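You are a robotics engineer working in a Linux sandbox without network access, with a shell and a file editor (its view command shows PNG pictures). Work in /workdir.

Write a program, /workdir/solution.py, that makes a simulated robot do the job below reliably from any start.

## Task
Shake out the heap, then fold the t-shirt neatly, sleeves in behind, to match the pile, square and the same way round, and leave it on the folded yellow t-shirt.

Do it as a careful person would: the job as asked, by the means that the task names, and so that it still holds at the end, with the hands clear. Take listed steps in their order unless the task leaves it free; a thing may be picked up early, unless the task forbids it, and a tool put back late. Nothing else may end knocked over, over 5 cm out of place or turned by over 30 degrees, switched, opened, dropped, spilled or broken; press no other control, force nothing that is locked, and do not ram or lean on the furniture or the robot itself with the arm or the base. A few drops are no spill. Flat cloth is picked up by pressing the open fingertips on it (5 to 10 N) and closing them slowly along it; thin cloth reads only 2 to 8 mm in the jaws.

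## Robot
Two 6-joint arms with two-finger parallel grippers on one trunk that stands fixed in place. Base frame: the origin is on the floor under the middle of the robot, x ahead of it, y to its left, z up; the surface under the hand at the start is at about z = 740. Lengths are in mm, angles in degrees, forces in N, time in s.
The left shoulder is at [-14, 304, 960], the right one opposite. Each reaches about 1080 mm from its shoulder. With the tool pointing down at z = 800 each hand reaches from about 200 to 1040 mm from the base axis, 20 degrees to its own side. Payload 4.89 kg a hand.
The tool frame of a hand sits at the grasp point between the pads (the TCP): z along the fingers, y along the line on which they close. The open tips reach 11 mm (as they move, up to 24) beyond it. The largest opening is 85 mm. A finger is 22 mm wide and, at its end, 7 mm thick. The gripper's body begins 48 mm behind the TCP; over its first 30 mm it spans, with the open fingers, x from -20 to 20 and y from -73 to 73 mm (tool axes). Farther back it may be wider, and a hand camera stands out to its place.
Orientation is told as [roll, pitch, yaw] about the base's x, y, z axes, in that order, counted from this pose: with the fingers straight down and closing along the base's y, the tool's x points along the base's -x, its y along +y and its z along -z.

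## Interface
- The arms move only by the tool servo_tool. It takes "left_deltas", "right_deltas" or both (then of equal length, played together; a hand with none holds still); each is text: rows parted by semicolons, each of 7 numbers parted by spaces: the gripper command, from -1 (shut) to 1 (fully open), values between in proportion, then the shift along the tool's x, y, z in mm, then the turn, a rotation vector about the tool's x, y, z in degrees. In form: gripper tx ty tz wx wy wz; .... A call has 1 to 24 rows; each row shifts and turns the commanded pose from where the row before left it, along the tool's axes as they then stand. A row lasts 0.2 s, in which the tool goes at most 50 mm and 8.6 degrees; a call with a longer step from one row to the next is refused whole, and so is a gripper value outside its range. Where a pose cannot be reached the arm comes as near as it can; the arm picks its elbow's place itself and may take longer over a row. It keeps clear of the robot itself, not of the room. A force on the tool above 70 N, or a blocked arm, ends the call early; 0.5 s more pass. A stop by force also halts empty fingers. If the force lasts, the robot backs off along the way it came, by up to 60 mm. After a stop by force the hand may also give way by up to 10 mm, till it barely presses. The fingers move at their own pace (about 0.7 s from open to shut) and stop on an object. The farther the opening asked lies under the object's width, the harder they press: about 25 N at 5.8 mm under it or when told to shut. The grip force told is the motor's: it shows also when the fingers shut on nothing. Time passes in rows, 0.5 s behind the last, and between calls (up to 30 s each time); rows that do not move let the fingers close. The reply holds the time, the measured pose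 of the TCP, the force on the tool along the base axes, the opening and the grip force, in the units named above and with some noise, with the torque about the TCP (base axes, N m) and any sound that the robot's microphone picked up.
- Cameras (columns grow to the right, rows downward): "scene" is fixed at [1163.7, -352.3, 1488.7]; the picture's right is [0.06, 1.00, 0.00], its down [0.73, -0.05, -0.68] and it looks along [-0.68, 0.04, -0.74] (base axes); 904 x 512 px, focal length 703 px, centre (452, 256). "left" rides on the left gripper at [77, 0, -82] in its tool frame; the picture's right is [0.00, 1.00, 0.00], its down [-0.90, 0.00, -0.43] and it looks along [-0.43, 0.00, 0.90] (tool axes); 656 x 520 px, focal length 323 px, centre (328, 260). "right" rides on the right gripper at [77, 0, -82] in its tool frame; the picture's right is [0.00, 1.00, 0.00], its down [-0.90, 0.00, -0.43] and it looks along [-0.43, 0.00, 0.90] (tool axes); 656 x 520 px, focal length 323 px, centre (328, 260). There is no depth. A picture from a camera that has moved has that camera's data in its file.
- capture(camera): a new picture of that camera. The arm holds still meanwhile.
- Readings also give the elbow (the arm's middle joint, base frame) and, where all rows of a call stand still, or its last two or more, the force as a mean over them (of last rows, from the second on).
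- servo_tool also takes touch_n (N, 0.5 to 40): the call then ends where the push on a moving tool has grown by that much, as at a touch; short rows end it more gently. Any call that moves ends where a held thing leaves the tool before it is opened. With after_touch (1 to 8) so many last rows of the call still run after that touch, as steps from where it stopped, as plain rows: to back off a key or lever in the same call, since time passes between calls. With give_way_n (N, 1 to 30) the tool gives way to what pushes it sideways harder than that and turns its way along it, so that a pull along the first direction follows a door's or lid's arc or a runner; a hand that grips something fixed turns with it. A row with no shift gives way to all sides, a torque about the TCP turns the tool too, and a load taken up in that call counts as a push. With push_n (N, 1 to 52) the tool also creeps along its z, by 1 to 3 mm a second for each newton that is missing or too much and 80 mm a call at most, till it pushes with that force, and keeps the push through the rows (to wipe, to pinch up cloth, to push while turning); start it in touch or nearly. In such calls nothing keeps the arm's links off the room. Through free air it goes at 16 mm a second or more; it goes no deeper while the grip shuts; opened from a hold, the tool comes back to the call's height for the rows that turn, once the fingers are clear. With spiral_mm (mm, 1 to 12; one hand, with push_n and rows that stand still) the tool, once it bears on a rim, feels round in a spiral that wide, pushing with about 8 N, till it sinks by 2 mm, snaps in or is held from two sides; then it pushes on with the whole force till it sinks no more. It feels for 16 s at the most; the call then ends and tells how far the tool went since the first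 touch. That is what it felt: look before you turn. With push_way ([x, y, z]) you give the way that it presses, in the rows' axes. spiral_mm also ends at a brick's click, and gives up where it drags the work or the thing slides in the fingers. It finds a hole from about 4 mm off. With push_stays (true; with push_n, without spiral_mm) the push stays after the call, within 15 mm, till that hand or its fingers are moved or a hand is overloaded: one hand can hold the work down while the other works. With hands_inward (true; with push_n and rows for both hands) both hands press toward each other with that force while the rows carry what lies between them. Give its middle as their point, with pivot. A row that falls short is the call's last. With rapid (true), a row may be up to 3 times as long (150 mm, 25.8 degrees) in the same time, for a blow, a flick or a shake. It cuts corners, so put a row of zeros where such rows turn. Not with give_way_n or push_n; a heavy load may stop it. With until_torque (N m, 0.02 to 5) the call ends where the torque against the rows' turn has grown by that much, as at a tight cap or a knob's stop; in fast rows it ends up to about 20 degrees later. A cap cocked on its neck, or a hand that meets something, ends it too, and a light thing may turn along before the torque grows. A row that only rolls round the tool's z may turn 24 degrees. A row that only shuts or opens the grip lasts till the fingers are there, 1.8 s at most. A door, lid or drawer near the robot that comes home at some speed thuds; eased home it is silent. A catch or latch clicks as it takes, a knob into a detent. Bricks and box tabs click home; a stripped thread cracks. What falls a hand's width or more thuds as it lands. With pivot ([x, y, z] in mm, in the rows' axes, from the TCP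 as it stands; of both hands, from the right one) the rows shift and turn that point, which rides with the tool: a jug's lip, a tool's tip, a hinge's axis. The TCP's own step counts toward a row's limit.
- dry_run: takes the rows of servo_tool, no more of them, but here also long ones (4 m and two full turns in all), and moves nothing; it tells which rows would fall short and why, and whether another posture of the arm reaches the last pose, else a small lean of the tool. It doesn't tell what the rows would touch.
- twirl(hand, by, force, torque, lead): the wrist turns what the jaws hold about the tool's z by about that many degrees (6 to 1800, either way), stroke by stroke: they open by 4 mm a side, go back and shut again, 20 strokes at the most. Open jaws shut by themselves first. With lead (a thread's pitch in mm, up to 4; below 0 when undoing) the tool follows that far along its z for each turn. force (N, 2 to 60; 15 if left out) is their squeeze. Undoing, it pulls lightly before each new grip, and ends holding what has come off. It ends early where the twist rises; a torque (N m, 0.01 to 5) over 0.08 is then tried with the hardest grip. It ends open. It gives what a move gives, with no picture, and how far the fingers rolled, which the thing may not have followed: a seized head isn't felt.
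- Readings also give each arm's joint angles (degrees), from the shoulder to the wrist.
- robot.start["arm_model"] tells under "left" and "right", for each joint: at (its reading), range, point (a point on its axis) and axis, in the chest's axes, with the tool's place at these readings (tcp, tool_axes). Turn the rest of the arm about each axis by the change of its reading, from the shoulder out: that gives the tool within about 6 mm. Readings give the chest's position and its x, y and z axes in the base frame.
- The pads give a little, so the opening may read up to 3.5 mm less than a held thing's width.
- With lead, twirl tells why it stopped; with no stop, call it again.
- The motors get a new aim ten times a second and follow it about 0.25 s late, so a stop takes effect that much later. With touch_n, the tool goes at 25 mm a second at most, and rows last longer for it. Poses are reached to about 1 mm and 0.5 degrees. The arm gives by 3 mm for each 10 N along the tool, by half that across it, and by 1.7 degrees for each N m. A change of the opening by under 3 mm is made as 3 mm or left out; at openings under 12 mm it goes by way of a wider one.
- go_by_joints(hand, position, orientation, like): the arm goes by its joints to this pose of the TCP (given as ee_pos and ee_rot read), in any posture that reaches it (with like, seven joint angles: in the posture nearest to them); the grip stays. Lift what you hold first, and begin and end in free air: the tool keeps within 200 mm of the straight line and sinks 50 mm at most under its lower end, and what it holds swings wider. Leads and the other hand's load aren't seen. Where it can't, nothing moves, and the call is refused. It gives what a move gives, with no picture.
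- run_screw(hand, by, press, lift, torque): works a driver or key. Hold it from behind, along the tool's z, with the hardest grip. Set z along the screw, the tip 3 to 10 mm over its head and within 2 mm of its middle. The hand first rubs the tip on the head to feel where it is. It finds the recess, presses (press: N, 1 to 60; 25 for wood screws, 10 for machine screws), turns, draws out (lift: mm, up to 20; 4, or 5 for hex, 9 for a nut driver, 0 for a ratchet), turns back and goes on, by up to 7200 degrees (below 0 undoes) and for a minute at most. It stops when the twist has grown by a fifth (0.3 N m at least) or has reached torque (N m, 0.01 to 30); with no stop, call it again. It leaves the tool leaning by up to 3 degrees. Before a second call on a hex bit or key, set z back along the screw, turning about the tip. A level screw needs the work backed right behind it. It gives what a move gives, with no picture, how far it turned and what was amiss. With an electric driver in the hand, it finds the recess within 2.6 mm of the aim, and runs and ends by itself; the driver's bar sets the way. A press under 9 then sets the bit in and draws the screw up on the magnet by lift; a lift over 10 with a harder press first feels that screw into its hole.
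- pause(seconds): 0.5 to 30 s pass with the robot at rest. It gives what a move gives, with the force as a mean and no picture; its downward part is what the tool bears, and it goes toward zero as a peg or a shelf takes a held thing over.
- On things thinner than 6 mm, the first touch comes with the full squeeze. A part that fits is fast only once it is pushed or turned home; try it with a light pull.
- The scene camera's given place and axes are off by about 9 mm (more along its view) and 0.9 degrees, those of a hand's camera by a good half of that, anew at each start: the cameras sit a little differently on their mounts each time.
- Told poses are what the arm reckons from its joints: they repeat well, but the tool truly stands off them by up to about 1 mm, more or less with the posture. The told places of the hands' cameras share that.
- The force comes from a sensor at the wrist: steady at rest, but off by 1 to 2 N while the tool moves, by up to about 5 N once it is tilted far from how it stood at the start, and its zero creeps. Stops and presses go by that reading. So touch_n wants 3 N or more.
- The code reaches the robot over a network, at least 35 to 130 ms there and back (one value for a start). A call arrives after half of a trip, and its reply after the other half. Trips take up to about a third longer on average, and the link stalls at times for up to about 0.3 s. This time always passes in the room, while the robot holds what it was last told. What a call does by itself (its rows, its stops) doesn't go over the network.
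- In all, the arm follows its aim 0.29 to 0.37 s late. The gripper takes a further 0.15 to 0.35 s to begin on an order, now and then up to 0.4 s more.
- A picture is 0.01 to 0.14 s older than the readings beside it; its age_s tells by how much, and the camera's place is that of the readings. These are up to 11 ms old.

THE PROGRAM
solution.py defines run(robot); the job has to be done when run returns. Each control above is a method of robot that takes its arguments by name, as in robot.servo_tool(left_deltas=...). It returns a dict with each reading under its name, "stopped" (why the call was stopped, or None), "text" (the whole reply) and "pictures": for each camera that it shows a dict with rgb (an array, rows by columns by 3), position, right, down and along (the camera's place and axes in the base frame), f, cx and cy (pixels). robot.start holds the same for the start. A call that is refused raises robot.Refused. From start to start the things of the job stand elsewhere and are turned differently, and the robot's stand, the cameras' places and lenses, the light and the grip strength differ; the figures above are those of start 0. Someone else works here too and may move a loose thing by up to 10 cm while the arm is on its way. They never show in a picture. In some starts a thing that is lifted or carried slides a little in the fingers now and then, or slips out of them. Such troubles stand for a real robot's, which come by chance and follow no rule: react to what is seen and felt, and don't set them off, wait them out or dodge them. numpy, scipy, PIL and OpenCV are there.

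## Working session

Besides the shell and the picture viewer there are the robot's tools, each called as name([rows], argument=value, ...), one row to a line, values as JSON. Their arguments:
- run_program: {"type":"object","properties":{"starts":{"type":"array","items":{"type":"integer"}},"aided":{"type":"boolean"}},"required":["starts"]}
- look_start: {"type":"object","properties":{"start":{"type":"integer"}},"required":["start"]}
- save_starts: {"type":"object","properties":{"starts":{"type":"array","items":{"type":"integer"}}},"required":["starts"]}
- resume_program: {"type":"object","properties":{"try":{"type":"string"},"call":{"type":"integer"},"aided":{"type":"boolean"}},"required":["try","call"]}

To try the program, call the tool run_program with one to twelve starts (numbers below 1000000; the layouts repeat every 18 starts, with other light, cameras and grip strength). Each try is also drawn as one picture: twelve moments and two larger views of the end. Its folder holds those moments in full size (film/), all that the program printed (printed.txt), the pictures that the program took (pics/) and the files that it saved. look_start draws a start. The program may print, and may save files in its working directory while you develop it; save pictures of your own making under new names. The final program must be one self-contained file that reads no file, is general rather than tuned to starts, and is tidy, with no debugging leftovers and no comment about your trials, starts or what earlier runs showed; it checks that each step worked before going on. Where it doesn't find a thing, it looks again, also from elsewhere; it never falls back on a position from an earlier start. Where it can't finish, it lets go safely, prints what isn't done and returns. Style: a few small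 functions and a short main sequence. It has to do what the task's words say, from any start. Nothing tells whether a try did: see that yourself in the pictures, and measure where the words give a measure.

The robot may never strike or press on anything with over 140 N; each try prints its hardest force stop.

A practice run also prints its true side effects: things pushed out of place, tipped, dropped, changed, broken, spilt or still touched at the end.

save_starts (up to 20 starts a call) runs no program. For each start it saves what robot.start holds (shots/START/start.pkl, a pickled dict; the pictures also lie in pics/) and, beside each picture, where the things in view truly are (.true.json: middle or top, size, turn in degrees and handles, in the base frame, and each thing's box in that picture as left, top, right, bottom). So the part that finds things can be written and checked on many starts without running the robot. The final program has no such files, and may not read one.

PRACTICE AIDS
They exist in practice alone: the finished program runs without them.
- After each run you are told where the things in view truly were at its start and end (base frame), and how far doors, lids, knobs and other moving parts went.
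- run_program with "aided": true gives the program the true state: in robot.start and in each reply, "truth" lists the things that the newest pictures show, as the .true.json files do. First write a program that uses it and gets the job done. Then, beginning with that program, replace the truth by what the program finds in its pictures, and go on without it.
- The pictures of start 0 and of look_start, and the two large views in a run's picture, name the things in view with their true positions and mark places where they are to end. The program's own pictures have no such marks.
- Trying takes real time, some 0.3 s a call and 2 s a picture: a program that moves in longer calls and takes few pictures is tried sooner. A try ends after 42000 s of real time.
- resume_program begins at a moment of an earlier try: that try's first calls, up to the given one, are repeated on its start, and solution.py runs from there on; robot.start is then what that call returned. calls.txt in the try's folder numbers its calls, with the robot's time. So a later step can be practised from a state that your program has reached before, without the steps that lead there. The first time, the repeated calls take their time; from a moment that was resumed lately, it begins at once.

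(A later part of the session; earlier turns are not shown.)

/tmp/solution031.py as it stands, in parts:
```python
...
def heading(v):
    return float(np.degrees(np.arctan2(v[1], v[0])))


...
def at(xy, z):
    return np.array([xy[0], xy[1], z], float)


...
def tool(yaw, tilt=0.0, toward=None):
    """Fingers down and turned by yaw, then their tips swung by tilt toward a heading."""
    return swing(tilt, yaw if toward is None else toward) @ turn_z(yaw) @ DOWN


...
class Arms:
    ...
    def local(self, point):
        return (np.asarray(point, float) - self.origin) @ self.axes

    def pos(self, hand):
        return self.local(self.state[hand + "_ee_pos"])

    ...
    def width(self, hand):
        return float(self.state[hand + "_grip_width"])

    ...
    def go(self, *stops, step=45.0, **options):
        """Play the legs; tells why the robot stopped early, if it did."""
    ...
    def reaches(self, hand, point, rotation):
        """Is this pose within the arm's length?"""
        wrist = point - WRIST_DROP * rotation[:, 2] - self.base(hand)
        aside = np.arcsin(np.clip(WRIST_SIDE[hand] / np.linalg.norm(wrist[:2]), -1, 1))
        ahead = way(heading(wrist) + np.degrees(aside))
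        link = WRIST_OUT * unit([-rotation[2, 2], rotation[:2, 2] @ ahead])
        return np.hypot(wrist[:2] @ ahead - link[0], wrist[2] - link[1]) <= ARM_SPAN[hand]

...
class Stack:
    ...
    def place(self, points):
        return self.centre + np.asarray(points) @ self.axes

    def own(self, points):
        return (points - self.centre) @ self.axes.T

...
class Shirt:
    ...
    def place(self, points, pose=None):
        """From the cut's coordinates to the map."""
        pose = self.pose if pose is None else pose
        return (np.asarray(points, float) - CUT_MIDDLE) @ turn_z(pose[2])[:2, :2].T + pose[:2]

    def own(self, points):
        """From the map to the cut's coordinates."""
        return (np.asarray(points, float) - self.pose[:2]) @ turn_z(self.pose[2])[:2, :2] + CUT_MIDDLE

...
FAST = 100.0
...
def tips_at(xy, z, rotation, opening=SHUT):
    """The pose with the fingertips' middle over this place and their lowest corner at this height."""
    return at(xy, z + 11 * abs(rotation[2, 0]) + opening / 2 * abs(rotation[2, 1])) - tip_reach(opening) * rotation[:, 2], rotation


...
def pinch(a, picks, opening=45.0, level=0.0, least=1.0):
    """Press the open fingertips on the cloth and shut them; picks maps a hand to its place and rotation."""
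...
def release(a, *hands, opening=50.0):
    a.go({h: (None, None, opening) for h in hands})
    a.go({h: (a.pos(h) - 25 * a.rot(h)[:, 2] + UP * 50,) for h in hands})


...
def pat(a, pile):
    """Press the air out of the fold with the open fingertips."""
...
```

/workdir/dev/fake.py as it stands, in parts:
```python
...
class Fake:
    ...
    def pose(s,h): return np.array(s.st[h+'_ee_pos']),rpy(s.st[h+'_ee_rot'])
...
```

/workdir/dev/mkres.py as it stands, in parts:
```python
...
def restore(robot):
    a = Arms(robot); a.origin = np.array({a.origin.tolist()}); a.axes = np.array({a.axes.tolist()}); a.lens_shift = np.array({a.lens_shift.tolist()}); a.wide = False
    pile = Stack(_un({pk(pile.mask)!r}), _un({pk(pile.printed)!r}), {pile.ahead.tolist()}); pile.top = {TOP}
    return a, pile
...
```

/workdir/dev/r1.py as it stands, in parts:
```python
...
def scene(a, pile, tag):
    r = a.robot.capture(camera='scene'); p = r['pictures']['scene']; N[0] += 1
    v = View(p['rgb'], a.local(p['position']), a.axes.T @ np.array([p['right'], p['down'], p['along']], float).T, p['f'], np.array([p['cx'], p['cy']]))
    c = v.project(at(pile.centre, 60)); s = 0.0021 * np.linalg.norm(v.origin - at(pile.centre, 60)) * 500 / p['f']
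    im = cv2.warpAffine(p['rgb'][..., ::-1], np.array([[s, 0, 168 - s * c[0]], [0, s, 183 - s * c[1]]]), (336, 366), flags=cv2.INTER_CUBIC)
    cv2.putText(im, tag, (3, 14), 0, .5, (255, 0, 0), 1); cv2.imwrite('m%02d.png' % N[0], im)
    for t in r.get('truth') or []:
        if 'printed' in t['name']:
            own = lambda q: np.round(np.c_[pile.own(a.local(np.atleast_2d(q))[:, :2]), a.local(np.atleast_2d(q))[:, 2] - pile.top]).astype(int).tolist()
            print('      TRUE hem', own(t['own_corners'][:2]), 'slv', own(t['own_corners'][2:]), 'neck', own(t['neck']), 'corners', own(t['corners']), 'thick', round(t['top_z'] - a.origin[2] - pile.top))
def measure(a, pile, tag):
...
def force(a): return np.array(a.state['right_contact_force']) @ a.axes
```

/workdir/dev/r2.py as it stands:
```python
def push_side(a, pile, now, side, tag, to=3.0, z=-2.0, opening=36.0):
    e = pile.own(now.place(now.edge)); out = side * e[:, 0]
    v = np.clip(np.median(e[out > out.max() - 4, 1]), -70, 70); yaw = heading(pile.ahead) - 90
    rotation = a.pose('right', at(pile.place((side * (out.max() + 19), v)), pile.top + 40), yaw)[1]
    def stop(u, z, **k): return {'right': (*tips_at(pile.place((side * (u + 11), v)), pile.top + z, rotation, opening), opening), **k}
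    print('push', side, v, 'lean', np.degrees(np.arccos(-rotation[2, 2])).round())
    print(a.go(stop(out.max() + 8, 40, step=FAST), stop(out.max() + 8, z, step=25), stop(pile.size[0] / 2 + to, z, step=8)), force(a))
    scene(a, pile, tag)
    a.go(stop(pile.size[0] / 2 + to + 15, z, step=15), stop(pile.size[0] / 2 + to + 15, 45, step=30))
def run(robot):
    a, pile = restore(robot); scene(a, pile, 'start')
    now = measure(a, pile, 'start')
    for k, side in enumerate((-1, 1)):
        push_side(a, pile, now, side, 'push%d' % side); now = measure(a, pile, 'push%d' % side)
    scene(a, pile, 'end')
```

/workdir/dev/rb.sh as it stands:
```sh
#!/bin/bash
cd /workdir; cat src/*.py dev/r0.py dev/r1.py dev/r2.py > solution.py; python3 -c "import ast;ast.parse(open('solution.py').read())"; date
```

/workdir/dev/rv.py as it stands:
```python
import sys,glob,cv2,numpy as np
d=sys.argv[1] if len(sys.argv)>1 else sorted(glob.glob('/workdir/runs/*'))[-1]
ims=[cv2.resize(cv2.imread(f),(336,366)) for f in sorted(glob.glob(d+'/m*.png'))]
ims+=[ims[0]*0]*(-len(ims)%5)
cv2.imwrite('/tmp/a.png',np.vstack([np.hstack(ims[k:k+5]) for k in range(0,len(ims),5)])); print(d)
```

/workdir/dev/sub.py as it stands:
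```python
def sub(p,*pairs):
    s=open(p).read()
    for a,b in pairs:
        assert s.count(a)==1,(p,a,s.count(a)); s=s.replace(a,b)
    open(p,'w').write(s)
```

resume_program(try="031_start55", call=176, aided=true)

```text
start 55: the program ran to its end; ended at 328 s after 14 calls; force stops 0; side effects: none; picture: runs/032_start55/film.png
truly, at the start (base frame, mm): yellow pile top [831.0, -301.0, 791.0], turned -126.0 degrees; yellow printed t-shirt middle [572.0, -533.0, 770.0], its own corners (two of the hem, then the upper outer ends) [[627.0, -577.0, 742.0], [584.0, -543.0, 741.0], [618.0, -435.0, 741.0], [561.0, -629.0, 741.0]], the middle of its top edge [529.0, -453.0, 744.0], 20% lying open
truly, at the end (base frame, mm): yellow pile top [831.0, -298.0, 791.0], turned -126.0 degrees; yellow printed t-shirt middle [818.0, -299.0, 802.0], its own corners (two of the hem, then the upper outer ends) [[913.0, -340.0, 799.0], [886.0, -365.0, 803.0], [824.0, -328.0, 804.0], [844.0, -349.0, 814.0]], the middle of its top edge [916.0, -346.0, 800.0], 28% lying open; folded yellow t-shirt middle [824.0, -299.0, 780.0], turned -125.0 degrees; folded yellow t-shirt middle [840.0, -301.0, 759.0], turned -127.0 degrees; stock board middle [831.0, -301.0, 744.0], turned -126.0 degrees
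      TRUE hem [[-17, 94, 12], [19, 86, 16]] slv [[23, 14, 17], [29, 42, 27]] neck [[-13, 100, 12]] corners [[-79, -109, 26], [92, -81, 19], [99, 88, 1], [-101, 89, 11]] thick 37
start      t=314 wall=2152 more [31.  4.] LRFC [17. 22.  2.  5.] out 6 turn 3.5 collar [-19.  -5.] crease 0.0 W [-90  91] [-94 108] [-100  112] [-106  111] [-108  105]
push -1 67.33412630589834 lean 16.0
None [0.5 0.2 0.9]
      TRUE hem [[-16, 95, 12], [19, 86, 16]] slv [[25, 13, 17], [29, 42, 27]] neck [[-13, 101, 13]] corners [[-79, -109, 26], [92, -81, 19], [99, 88, 1], [-79, 102, 24]] thick 37
push-1     t=321 wall=2177 more [29.  3.] LRFC [14. 22.  2.  5.] out 5 turn 2.5 collar [-19.  -4.] crease 0.0 W [-90  90] [-94 108] [-99 112] [-103  111] [-104  105]
push 1 15.071516432288115 lean 0.0
None [ 1.  -1.  -0.1]
      TRUE hem [[-19, 94, 12], [16, 87, 16]] slv [[22, 14, 17], [28, 42, 27]] neck [[-16, 100, 12]] corners [[-82, -109, 26], [90, -80, 19], [98, 87, 2], [-94, 94, 14]] thick 37
push1      t=327 wall=2200 more [26.  4.] LRFC [17. 14.  3.  5.] out 4 turn 3.4 collar [-18.  -3.] crease 8.0 W [-92  88] [-96 105] [-102  106] [-106  105] [-107  103]
      TRUE hem [[-19, 94, 12], [17, 86, 16]] slv [[22, 14, 17], [28, 42, 27]] neck [[-16, 100, 13]] corners [[-82, -109, 26], [90, -81, 19], [97, 89, 1], [-94, 94, 14]] thick 37
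```

```bash
cd /workdir; python3 dev/rv.py
```

```text
/workdir/runs/032_start55
```

View /tmp/a.png

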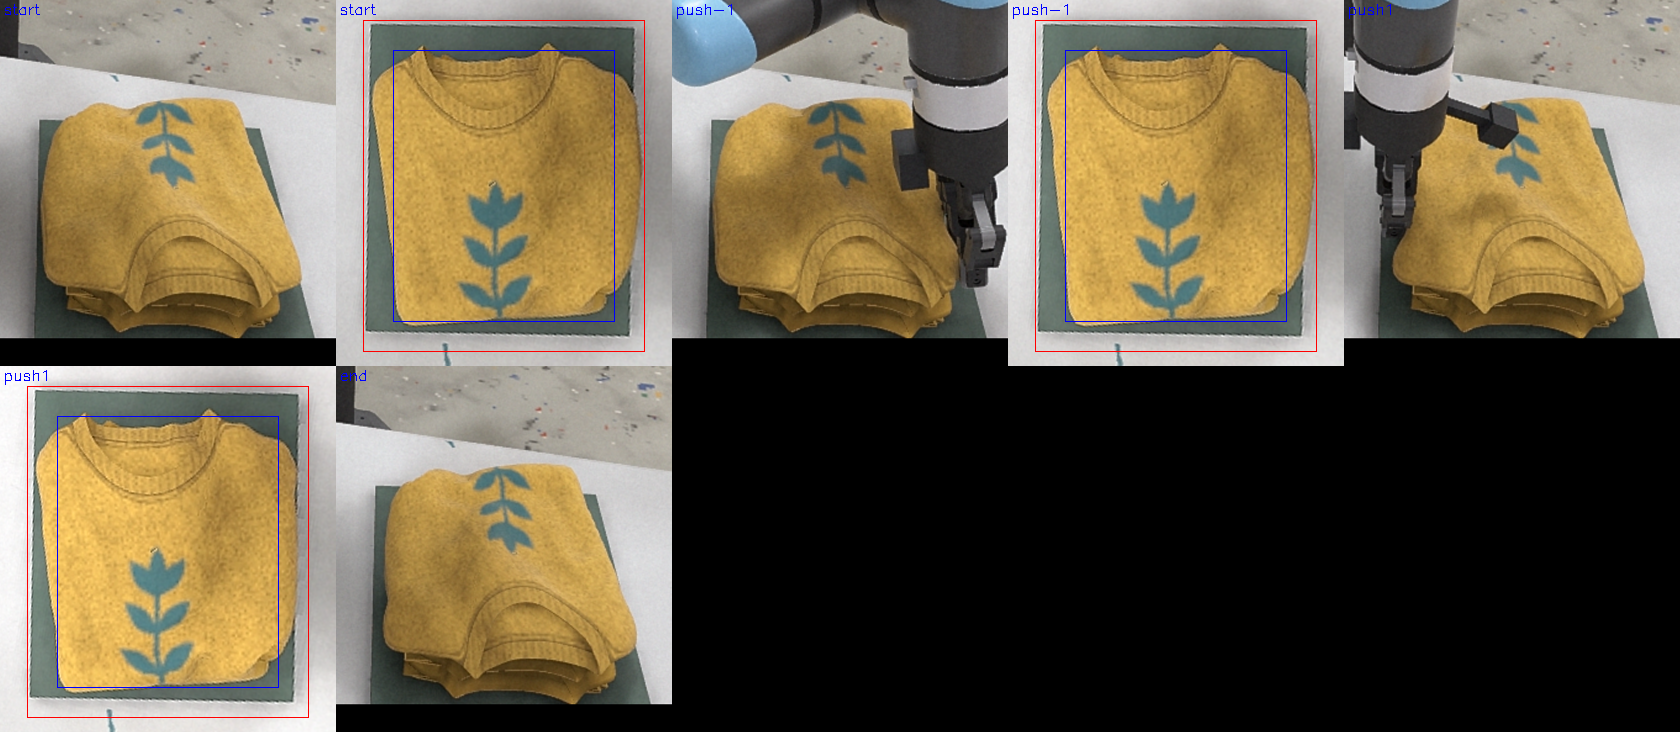

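```bash
cd /workdir; python3 - <<'EOF'
exec(open('dev/sub.py').read())
sub('dev/r2.py',("to=3.0, z=-2.0","to=-14.0, z=6.0"),("enumerate((-1, 1))","enumerate((1, -1, 1, -1))"),("; scene(a, pile, 'start')",""))
EOF
dev/rb.sh
```

```text
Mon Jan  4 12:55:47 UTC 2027
```

resume_program(try="031_start55", call=176, aided=true)

```text
start 55: the program ran to its end; ended at 343 s after 23 calls; force stops 0; side effects: none; picture: runs/033_start55/film.png
truly, at the start (base frame, mm): yellow pile top [831.0, -301.0, 791.0], turned -126.0 degrees; yellow printed t-shirt middle [572.0, -533.0, 770.0], its own corners (two of the hem, then the upper outer ends) [[627.0, -577.0, 742.0], [584.0, -543.0, 741.0], [618.0, -435.0, 741.0], [561.0, -629.0, 741.0]], the middle of its top edge [529.0, -453.0, 744.0], 20% lying open
truly, at the end (base frame, mm): yellow pile top [836.0, -288.0, 791.0], turned -125.0 degrees; yellow printed t-shirt middle [823.0, -290.0, 804.0], its own corners (two of the hem, then the upper outer ends) [[919.0, -329.0, 800.0], [894.0, -353.0, 803.0], [829.0, -317.0, 804.0], [850.0, -338.0, 814.0]], the middle of its top edge [923.0, -335.0, 802.0], 27% lying open; folded yellow t-shirt middle [830.0, -289.0, 780.0], turned -123.0 degrees; folded yellow t-shirt middle [844.0, -292.0, 759.0], turned -126.0 degrees; stock board middle [831.0, -301.0, 744.0], turned -126.0 degrees
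start      t=314 wall=2 more [30.  3.] LRFC [17. 22.  1.  5.] out 6 turn 3.3 collar [-18.  -5.] crease 0.0 W [-90  91] [-94 108] [-100  113] [-106  111] [-107  105]
push 1 14.085848734725117 lean 0.0
None [ 0.6 -1.8  1.8]
      TRUE hem [[-25, 93, 12], [10, 86, 16]] slv [[17, 13, 17], [22, 42, 28]] neck [[-22, 99, 13]] corners [[-84, -112, 25], [87, -77, 23], [97, 79, 16], [-109, 86, 10]] thick 41
push1      t=321 wall=35 more [29.  3.] LRFC [24. 10.  5.  4.] out 6 turn 4.0 collar [-24.  -5.] crease 16.0 W [-94  86] [-101  100] [-107  101] [-113   98] [-115  100]
push -1 63.417978926181604 lean 16.0
None [0.3 0.6 1.5]
      TRUE hem [[-23, 93, 13], [11, 85, 16]] slv [[18, 12, 17], [23, 42, 27]] neck [[-20, 99, 15]] corners [[-85, -110, 26], [87, -81, 19], [97, 83, -3], [-71, 98, 28]] thick 44
push-1     t=329 wall=62 more [14. 10.] LRFC [ 9. 11.  4.  5.] out 8 turn -1.4 collar [-12.  -7.] crease 4.0 W [-96  86] [-99 100] [-99 101] [-96  98] [-94  99]
push 1 1.9734861490071052 lean 0.0
None [ 1.  -1.6  1.7]
      TRUE hem [[-32, 93, 12], [3, 86, 16]] slv [[10, 12, 17], [15, 41, 27]] neck [[-29, 99, 14]] corners [[-92, -111, 25], [80, -80, 20], [92, 81, 3], [-94, 97, 26]] thick 39
push1      t=335 wall=88 more [15. 10.] LRFC [18.  3.  5.  4.] out 8 turn -0.9 collar [-29.  -2.] crease 28.0 W [-104   78] [-108   92] [-109   93] [-105   90] [-105   91]
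push -1 -10.75536714066294 lean 4.0
None [0.3 1.  0.5]
      TRUE hem [[-31, 92, 14], [3, 86, 16]] slv [[10, 12, 18], [15, 41, 27]] neck [[-28, 100, 15]] corners [[-93, -106, 28], [80, -81, 19], [90, 83, -3], [-78, 110, 21]] thick 47
push-1     t=342 wall=125 more [15.  6.] LRFC [16.  3.  4.  4.] out 6 turn 1.2 collar [-30.  -4.] crease 136.0 W [-102   78] [-98  92] [-101   92] [-104   90] [-106   92]
      TRUE hem [[-31, 92, 13], [3, 86, 16]] slv [[10, 12, 17], [15, 41, 27]] neck [[-29, 99, 15]] corners [[-93, -110, 25], [80, -81, 19], [90, 83, -3], [-96, 94, 22]] thick 42
```

```bash
cd /workdir; python3 dev/rv.py
```

```text
/workdir/runs/033_start55
```

View /tmp/a.png

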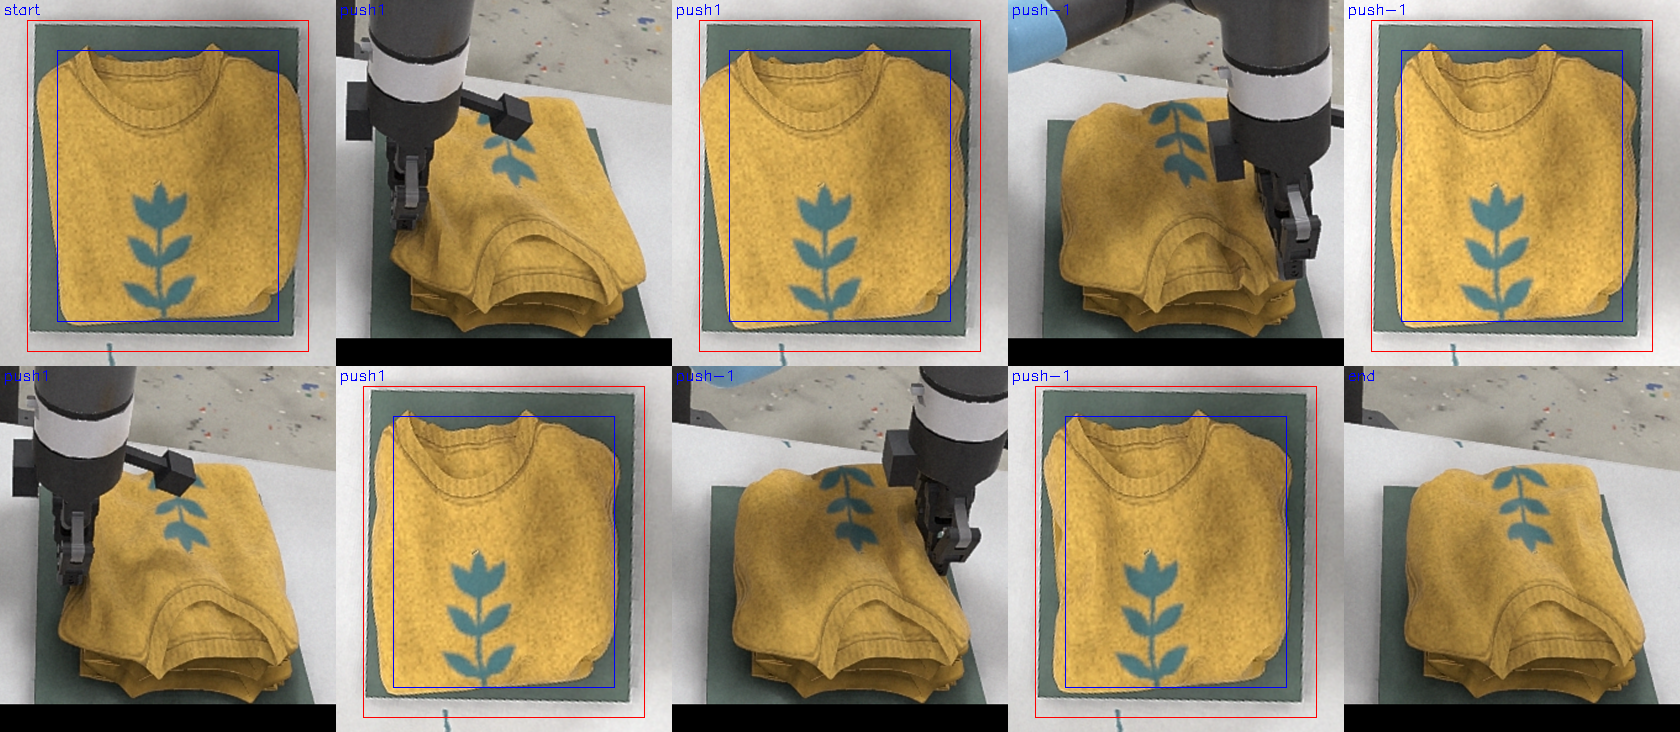

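```bash
cd /workdir; python3 - <<'EOF'
exec(open('dev/sub.py').read())
sub('dev/r1.py',("    for t in r.get('truth') or []:\n","    for t in r.get('truth') or []:\n        if t['name'] == 'yellow pile': print('      PILE', pile.own(a.local(t['top'])[:2]), t['yaw'])\n"))
sub('dev/r2.py',("to=-14.0, z=6.0, opening=36.0","to=-16.0, z=15.0, opening=60.0"),("enumerate((1, -1, 1, -1))","enumerate((-1, 1))"),("-70, 70)","40, 50)"),
 ("    scene(a, pile, 'end')","    pat(a, pile); measure(a, pile, 'patted'); scene(a, pile, 'end')"))
EOF
dev/rb.sh
```

```text
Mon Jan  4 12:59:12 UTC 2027
```

resume_program(try="031_start55", call=176, aided=true)

```text
start 55: the program ran to its end; ended at 349 s after 27 calls; force stops 0; side effects: none; picture: runs/034_start55/film.png
truly, at the start (base frame, mm): yellow pile top [831.0, -301.0, 791.0], turned -126.0 degrees; yellow printed t-shirt middle [572.0, -533.0, 770.0], its own corners (two of the hem, then the upper outer ends) [[627.0, -577.0, 742.0], [584.0, -543.0, 741.0], [618.0, -435.0, 741.0], [561.0, -629.0, 741.0]], the middle of its top edge [529.0, -453.0, 744.0], 20% lying open
truly, at the end (base frame, mm): yellow pile top [830.0, -300.0, 791.0], turned -126.0 degrees; yellow printed t-shirt middle [817.0, -301.0, 802.0], its own corners (two of the hem, then the upper outer ends) [[912.0, -343.0, 799.0], [885.0, -367.0, 803.0], [822.0, -329.0, 805.0], [842.0, -351.0, 813.0]], the middle of its top edge [914.0, -348.0, 800.0], 29% lying open; folded yellow t-shirt middle [823.0, -301.0, 780.0], turned -125.0 degrees; folded yellow t-shirt middle [840.0, -301.0, 759.0], turned -127.0 degrees; stock board middle [831.0, -301.0, 744.0], turned -126.0 degrees
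start      t=314 wall=2 more [30.  3.] LRFC [16. 21.  2.  5.] out 5 turn 3.4 collar [-14.   1.] crease 8.0 W [-90  90] [-94 108] [-100  112] [-106  111] [-107  105]
push -1 50.0 lean 12.0
None [-0.1  0.5  0.5]
      PILE [-4.5  2.8] -126.0
      TRUE hem [[-16, 95, 12], [19, 86, 16]] slv [[24, 14, 17], [30, 42, 27]] neck [[-13, 101, 12]] corners [[-80, -108, 26], [92, -81, 19], [99, 88, 1], [-107, 80, 17]] thick 38
push-1     t=321 wall=26 more [31.  2.] LRFC [17. 22.  2.  4.] out 10 turn 2.5 collar [-14.  -0.] crease 8.0 W [-90  91] [-94 106] [-95 113] [-103  111] [-109  105]
push 1 40.0 lean 0.0
None [ 0.5 -0.2  0. ]
      PILE [-4.5  2.8] -126.0
      TRUE hem [[-16, 95, 11], [18, 86, 17]] slv [[23, 14, 18], [29, 43, 28]] neck [[-13, 101, 12]] corners [[-79, -109, 25], [91, -78, 23], [113, 74, 3], [-107, 81, 8]] thick 40
push1      t=326 wall=52 more [30.  3.] LRFC [17. 18.  2.  5.] out 10 turn 2.5 collar [-17.  -4.] crease 20.0 W [-90  91] [-94 106] [-95 108] [-104  109] [-109  106]
patted     t=348 wall=157 more [30.  4.] LRFC [18. 19.  2.  4.] out 7 turn 2.9 collar [-16.  -0.] crease 8.0 W [-90  91] [-94 106] [-99 110] [-106  111] [-109  104]
      PILE [-4.5  2.8] -126.0
      TRUE hem [[-16, 95, 12], [19, 86, 16]] slv [[24, 13, 18], [31, 42, 26]] neck [[-13, 99, 13]] corners [[-79, -109, 25], [92, -80, 19], [99, 89, 0], [-100, 88, 11]] thick 37
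```

```bash
cd /workdir; python3 dev/rv.py
```

```text
/workdir/runs/034_start55
```

View /tmp/a.png

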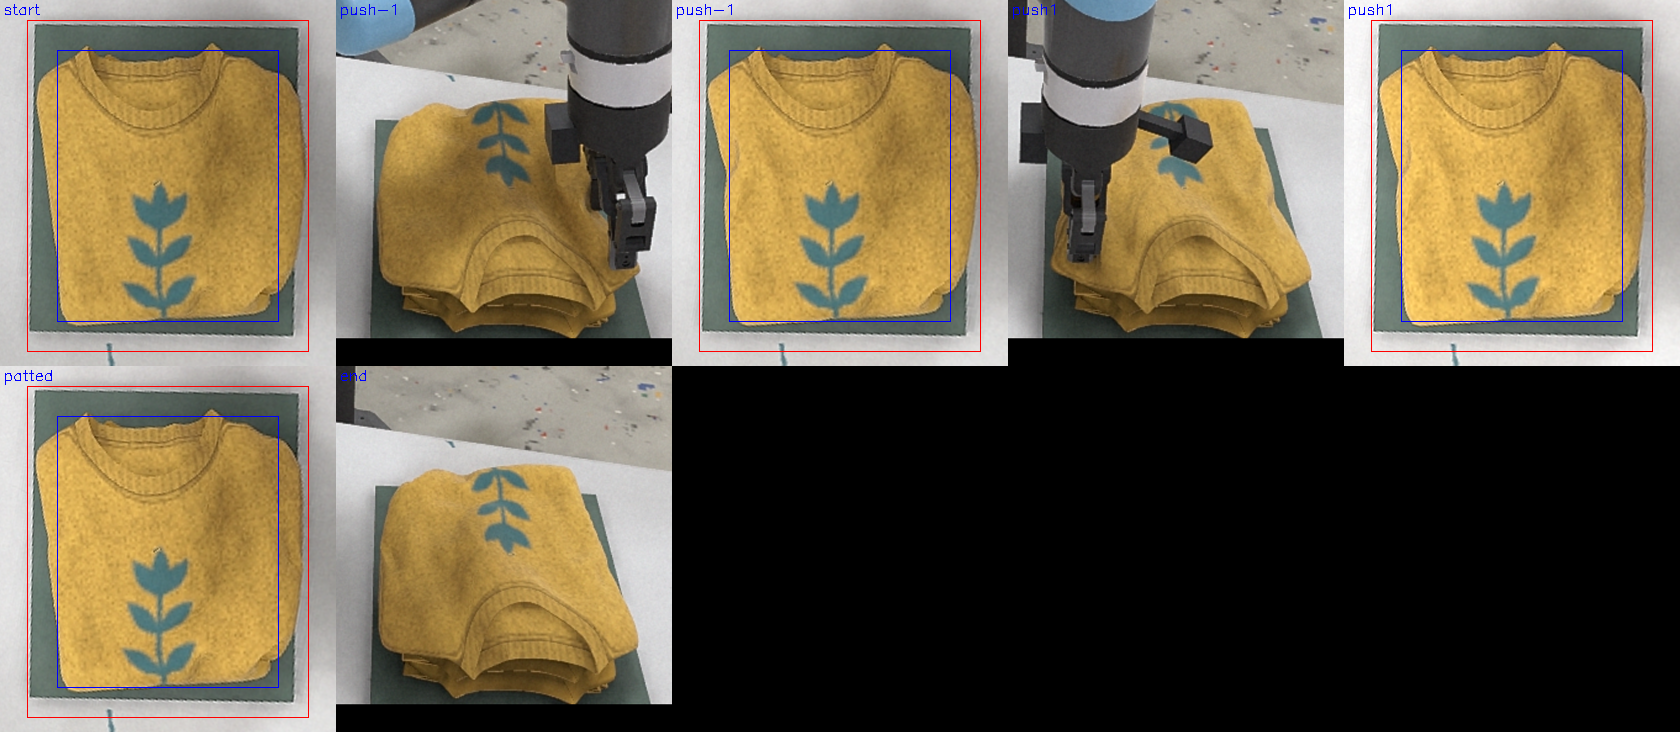

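```bash
cd /workdir; cat > dev/r2.py <<'EOF'
def push_side(a, pile, now, side, v, tag, to=-20.0, opening=30.0):
    e = pile.own(now.place(now.edge)); out = (side * e[:, 0]).max(); half = pile.size[0] / 2
    yaw = heading(pile.ahead) - 90
    rotation = a.pose('right', at(pile.place((side * (out + 19), v)), pile.top + 40), yaw)[1]
    def stop(u, z, **k): return {'right': (*tips_at(pile.place((side * (u + 11), v)), pile.top + z, rotation, opening), opening), **k}
    print('push', side, v, 'lean', np.degrees(np.arccos(-rotation[2, 2])).round())
    print(a.go(stop(out + 8, 40, step=FAST), stop(out + 8, -12, step=25), stop(half + 9, -10, step=10), stop(half + 1, 6, step=8), stop(half + to, 13, step=8)), force(a))
    scene(a, pile, tag)
    a.go(stop(half + to + 15, 25, step=15), stop(half + to + 15, 55, step=30))
def run(robot):
    a, pile = restore(robot); pile.top = 50
    now = measure(a, pile, 'start')
    for side, v in ((-1, 65), (1, 65), (1, 0)):
        push_side(a, pile, now, side, v, 'push%d' % side); now = measure(a, pile, 'push%d' % side)
    scene(a, pile, 'end')
EOF
dev/rb.sh
```

```text
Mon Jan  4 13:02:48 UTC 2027
```

resume_program(try="031_start55", call=176, aided=true)

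```text
start 55: the program ran to its end; ended at 337 s after 18 calls; force stops 0; side effects: none; picture: runs/035_start55/film.png
truly, at the start (base frame, mm): yellow pile top [831.0, -301.0, 791.0], turned -126.0 degrees; yellow printed t-shirt middle [572.0, -533.0, 770.0], its own corners (two of the hem, then the upper outer ends) [[627.0, -577.0, 742.0], [584.0, -543.0, 741.0], [618.0, -435.0, 741.0], [561.0, -629.0, 741.0]], the middle of its top edge [529.0, -453.0, 744.0], 20% lying open
truly, at the end (base frame, mm): yellow pile top [830.0, -300.0, 791.0], turned -126.0 degrees; yellow printed t-shirt middle [818.0, -300.0, 803.0], its own corners (two of the hem, then the upper outer ends) [[912.0, -344.0, 799.0], [887.0, -366.0, 804.0], [823.0, -328.0, 805.0], [843.0, -350.0, 814.0]], the middle of its top edge [915.0, -349.0, 800.0], 27% lying open; folded yellow t-shirt middle [823.0, -301.0, 780.0], turned -125.0 degrees; folded yellow t-shirt middle [840.0, -301.0, 759.0], turned -127.0 degrees; stock board middle [831.0, -301.0, 744.0], turned -126.0 degrees
start      t=314 wall=2 more [28.  2.] LRFC [16. 21.  1.  5.] out 5 turn 3.7 collar [-18.  -4.] crease 0.0 W [-89  89] [-93 108] [-99 111] [-106  110] [-107  104]
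push -1 65 lean 14.0
None [0.4 0.7 0.6]
      PILE [-4.5  2.8] -126.0
      TRUE hem [[-14, 94, 10], [19, 86, 13]] slv [[25, 13, 15], [31, 42, 24]] neck [[-11, 100, 11]] corners [[-81, -107, 24], [92, -81, 16], [99, 88, -3], [-77, 85, 13]] thick 46
push-1     t=322 wall=40 more [27.  1.] LRFC [15. 20.  1.  3.] out 4 turn 3.1 collar [-13.  -1.] crease 4.0 W [-90  89] [-94 108] [-99 112] [-105  110] [-107  103]
push 1 65 lean 0.0
None [0.4 0.3 0.2]
      PILE [-4.5  2.8] -126.0
      TRUE hem [[-15, 95, 9], [17, 87, 15]] slv [[22, 13, 16], [27, 42, 23]] neck [[-13, 101, 10]] corners [[-81, -108, 22], [86, -83, 6], [34, 117, 10], [-100, 89, 15]] thick 42
push1      t=330 wall=78 more [28. -0.] LRFC [14. 20.  0.  5.] out 5 turn 2.5 collar [-14.   1.] crease 4.0 W [-90  88] [-94 106] [-99 111] [-104  109] [-106  105]
push 1 0 lean 0.0
None [ 0.3 -0.3  0.2]
      PILE [-4.5  2.8] -126.0
      TRUE hem [[-15, 95, 9], [17, 87, 14]] slv [[22, 12, 16], [28, 41, 25]] neck [[-13, 101, 9]] corners [[-81, -108, 21], [86, -81, 8], [98, 75, 10], [-100, 89, 15]] thick 52
push1      t=337 wall=117 more [23.  1.] LRFC [15. 14.  1.  3.] out 5 turn 3.2 collar [-13.   0.] crease 28.0 W [-90  88] [-94 104] [-99 105] [-104  106] [-107  101]
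      PILE [-4.5  2.8] -126.0
      TRUE hem [[-15, 95, 9], [17, 87, 14]] slv [[22, 13, 15], [29, 42, 24]] neck [[-13, 101, 10]] corners [[-81, -108, 22], [91, -79, 18], [97, 83, 0], [-100, 89, 15]] thick 37
```

```bash
cd /workdir; python3 dev/rv.py
```

```text
/workdir/runs/035_start55
```

View /tmp/a.png

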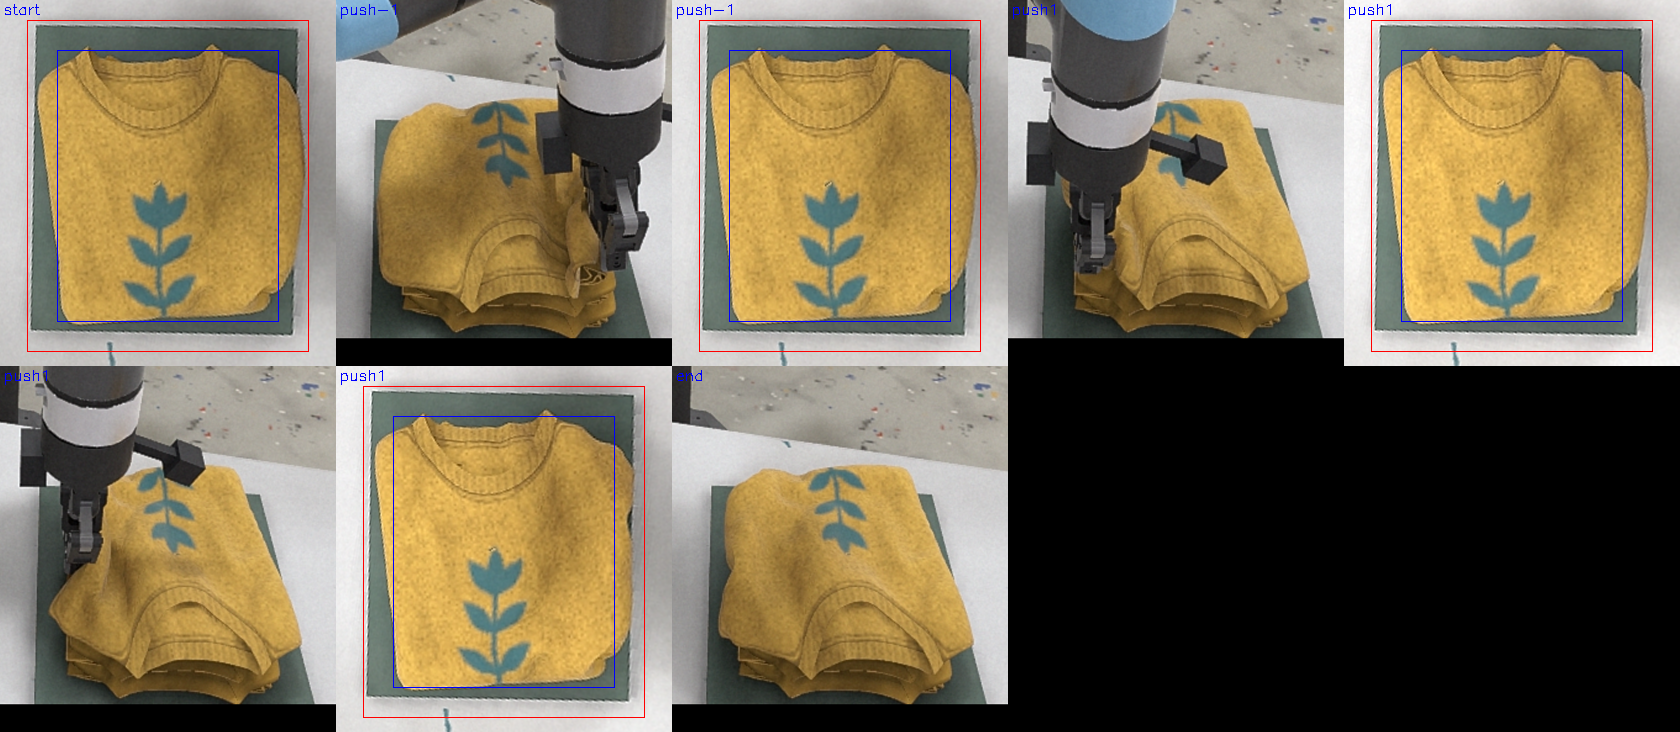

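```bash
cd /workdir; cat > dev/r2.py <<'EOF'
def set_in(a, pile, now, side, v, tag, by=30.0):
    e = pile.own(now.place(now.edge)); out = (side * e[abs(e[:, 1] - v) < 10, 0]).max(); half = pile.size[0] / 2
    yaw = heading(pile.ahead) - 90; spot = pile.place((side * min(out - 12, half - 8), v))
    rotation = a.pose('right', at(spot, pile.top + 40), yaw)[1]
    pinch(a, {'right': (spot, rotation)}, 36, pile.top + 12)
    print('pinch', side, v, 'lean', np.degrees(np.arccos(-rotation[2, 2])).round(), a.width('right'), force(a), a.pos('right'))
    def stop(d, z): return {'right': tips_at(spot - side * d * pile.axes[0], pile.top + z, rotation)}
    print(a.go(stop(0, 14), stop(by, 14), step=10), force(a))
    scene(a, pile, tag)
    release(a, 'right', opening=36)
def run(robot):
    a, pile = restore(robot); pile.top = 50
    now = measure(a, pile, 'start')
    for side, v in ((-1, 62), (1, 45)):
        set_in(a, pile, now, side, v, 'push%d' % side); now = measure(a, pile, 'push%d' % side)
    scene(a, pile, 'end')
EOF
dev/rb.sh
```

```text
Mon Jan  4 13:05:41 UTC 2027
```

resume_program(try="031_start55", call=176, aided=true)

```text
start 55: the program ran to its end; ended at 340 s after 21 calls; force stops 0; side effects: none; picture: runs/036_start55/film.png
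truly, at the start (base frame, mm): yellow pile top [831.0, -301.0, 791.0], turned -126.0 degrees; yellow printed t-shirt middle [572.0, -533.0, 770.0], its own corners (two of the hem, then the upper outer ends) [[627.0, -577.0, 742.0], [584.0, -543.0, 741.0], [618.0, -435.0, 741.0], [561.0, -629.0, 741.0]], the middle of its top edge [529.0, -453.0, 744.0], 20% lying open
truly, at the end (base frame, mm): yellow pile top [831.0, -300.0, 791.0], turned -126.0 degrees; yellow printed t-shirt middle [823.0, -301.0, 804.0], its own corners (two of the hem, then the upper outer ends) [[913.0, -344.0, 797.0], [891.0, -366.0, 808.0], [827.0, -321.0, 810.0], [848.0, -346.0, 822.0]], the middle of its top edge [909.0, -355.0, 794.0], 26% lying open; folded yellow t-shirt middle [824.0, -301.0, 780.0], turned -125.0 degrees; folded yellow t-shirt middle [840.0, -301.0, 759.0], turned -127.0 degrees; stock board middle [831.0, -301.0, 744.0], turned -126.0 degrees
start      t=314 wall=2 more [28.  2.] LRFC [16. 21.  1.  5.] out 5 turn 3.7 collar [-18.  -4.] crease 0.0 W [-89  89] [-93 108] [-99 111] [-106  110] [-107  104]
pinch -1 62 lean 6.0 2.0 [-1.3  0.2  4.5] [255.5 452.7  82.6]
None [0.  1.3 0.7]
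      PILE [-4.5  2.8] -126.0
      TRUE hem [[-14, 96, 9], [20, 88, 14]] slv [[25, 13, 15], [31, 43, 24]] neck [[-9, 102, 11]] corners [[-86, -97, 18], [93, -80, 18], [100, 89, -4], [-90, 88, 5]] thick 39
push-1     t=326 wall=97 more [22.  1.] LRFC [ 5. 20. -3.  5.] out 3 turn -0.9 collar [ 0. -1.] crease 72.0 W [-94  88] [-96 106] [-98 112] [-94 110] [-97 103]
pinch 1 45 lean 0.0 6.0 [-1.  -0.3  6.8] [267.6 286.7  78.8]
None [ 1.1 -1.   0.3]
      PILE [-5.1  3.6] -126.0
      TRUE hem [[-16, 96, 7], [16, 89, 18]] slv [[11, 12, 22], [18, 42, 30]] neck [[-5, 100, 5]] corners [[-83, -103, 15], [89, -73, 8], [46, 109, 3], [-90, 91, 12]] thick 42
push1      t=340 wall=224 more [11.  0.] LRFC [ 6. 11. -4.  7.] out 3 turn 3.0 collar [2. 1.] crease 680.0 W [-92  84] [-95 103] [-97 102] [-94  95] [-97  89]
      PILE [-5.1  3.6] -126.0
      TRUE hem [[-16, 96, 7], [15, 90, 18]] slv [[14, 12, 20], [23, 44, 32]] neck [[-4, 99, 4]] corners [[-83, -103, 16], [90, -75, 5], [88, 77, 7], [-90, 91, 12]] thick 42
```

```bash
cd /workdir; python3 dev/rv.py
```

```text
/workdir/runs/036_start55
```

View /tmp/a.png

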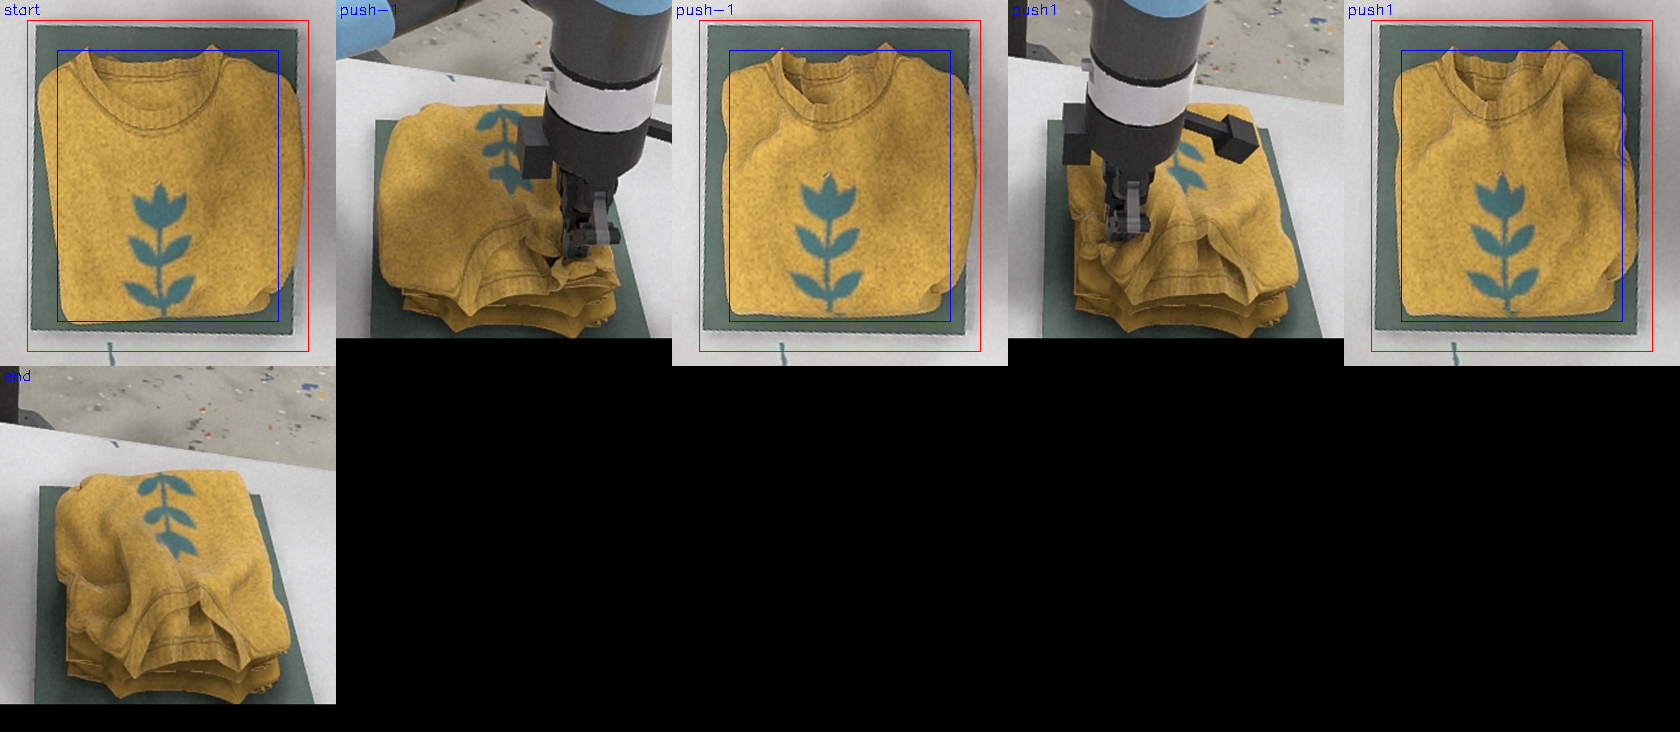

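```bash
cd /workdir; cat > dev/r2.py <<'EOF'
def push_side(a, pile, now, side, v, tag, to=-14.0, opening=30.0, lean=22):
    e = pile.own(now.place(now.edge)); out = (side * e[:, 0]).max(); half = pile.size[0] / 2
    yaw = heading(pile.ahead) - 90
    rotation = tool(yaw, side * lean)
    def stop(u, z, **k): return {'right': (*tips_at(pile.place((side * (u + 11), v)), pile.top + z, rotation, opening), opening), **k}
    print('push', side, v, a.reaches('right', *stop(out + 14, 40)['right'][:2]))
    print(a.go(stop(out + 14, 40, step=FAST), stop(out + 14, -6, step=25), stop(half + 14, -4, step=10), stop(half + 4, 5, step=8), stop(half + to, 7, step=8)), force(a))
    scene(a, pile, tag)
    a.go(stop(half + to + 15, 22, step=15), stop(half + to + 15, 55, step=30))
def run(robot):
    a, pile = restore(robot); pile.top = 50
    now = measure(a, pile, 'start')
    for side, v in ((-1, 62), (1, 62), (1, 0)):
        push_side(a, pile, now, side, v, 'push%d' % side); now = measure(a, pile, 'push%d' % side)
    scene(a, pile, 'end')
EOF
dev/rb.sh;  python3 dev/fake.py 1 | grep '!!\|push '
```

```text
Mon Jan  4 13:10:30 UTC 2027
push -1 62 True
push 1 62 True
push 1 0 True
```

resume_program(try="031_start55", call=176, aided=true)

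```text
start 55: the program ran to its end; ended at 338 s after 18 calls; force stops 0; side effects: none; picture: runs/037_start55/film.png
truly, at the start (base frame, mm): yellow pile top [831.0, -301.0, 791.0], turned -126.0 degrees; yellow printed t-shirt middle [572.0, -533.0, 770.0], its own corners (two of the hem, then the upper outer ends) [[627.0, -577.0, 742.0], [584.0, -543.0, 741.0], [618.0, -435.0, 741.0], [561.0, -629.0, 741.0]], the middle of its top edge [529.0, -453.0, 744.0], 20% lying open
truly, at the end (base frame, mm): yellow pile top [830.0, -300.0, 791.0], turned -126.0 degrees; yellow printed t-shirt middle [818.0, -300.0, 803.0], its own corners (two of the hem, then the upper outer ends) [[912.0, -344.0, 799.0], [886.0, -366.0, 803.0], [824.0, -327.0, 806.0], [843.0, -350.0, 817.0]], the middle of its top edge [915.0, -349.0, 800.0], 27% lying open; folded yellow t-shirt middle [823.0, -301.0, 780.0], turned -125.0 degrees; folded yellow t-shirt middle [840.0, -301.0, 759.0], turned -127.0 degrees; stock board middle [831.0, -301.0, 744.0], turned -126.0 degrees
start      t=314 wall=2 more [28.  2.] LRFC [16. 21.  1.  5.] out 5 turn 3.7 collar [-18.  -4.] crease 0.0 W [-89  89] [-93 108] [-99 111] [-106  110] [-107  104]
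push -1 62 True
None [-0.1  1.2  1.8]
      PILE [-4.5  2.8] -126.0
      TRUE hem [[-14, 94, 10], [19, 86, 13]] slv [[25, 13, 15], [31, 42, 24]] neck [[-11, 100, 11]] corners [[-81, -107, 24], [92, -81, 16], [99, 88, -3], [-73, 87, 8]] thick 43
push-1     t=322 wall=38 more [26.  2.] LRFC [12. 21.  1.  3.] out 5 turn 2.3 collar [-12.  -1.] crease 4.0 W [-90  89] [-94 108] [-97 112] [-100  110] [-103  104]
push 1 62 True
None [ 0.1 -0.6 -0.4]
      PILE [-4.5  2.8] -126.0
      TRUE hem [[-15, 95, 9], [18, 86, 14]] slv [[22, 13, 15], [28, 41, 27]] neck [[-13, 101, 10]] corners [[-81, -108, 21], [92, -75, 21], [87, 78, 7], [-103, 82, 7]] thick 37
push1      t=329 wall=73 more [21.  2.] LRFC [13. 17.  1.  5.] out 4 turn 2.8 collar [-14.  -0.] crease 88.0 W [-90  88] [-94 106] [-97 109] [-100  104] [-105  101]
push 1 0 True
None [ 0.5 -1.1 -0.1]
      PILE [-4.5  2.8] -126.0
      TRUE hem [[-15, 95, 9], [18, 86, 14]] slv [[20, 13, 16], [28, 42, 28]] neck [[-13, 100, 10]] corners [[-81, -108, 21], [86, -82, 6], [93, 84, 15], [-103, 82, 7]] thick 43
push1      t=337 wall=109 more [21.  2.] LRFC [12. 14.  1.  3.] out 5 turn 2.2 collar [-13.   0.] crease 260.0 W [-90  88] [-94 103] [-97 106] [-100  105] [-103  100]
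      PILE [-4.5  2.8] -126.0
      TRUE hem [[-15, 95, 9], [18, 86, 13]] slv [[21, 13, 16], [29, 42, 27]] neck [[-13, 101, 10]] corners [[-81, -108, 22], [91, -79, 20], [96, 86, 5], [-103, 82, 7]] thick 38
```

```bash
cd /workdir; python3 dev/rv.py
```

```text
/workdir/runs/037_start55
```

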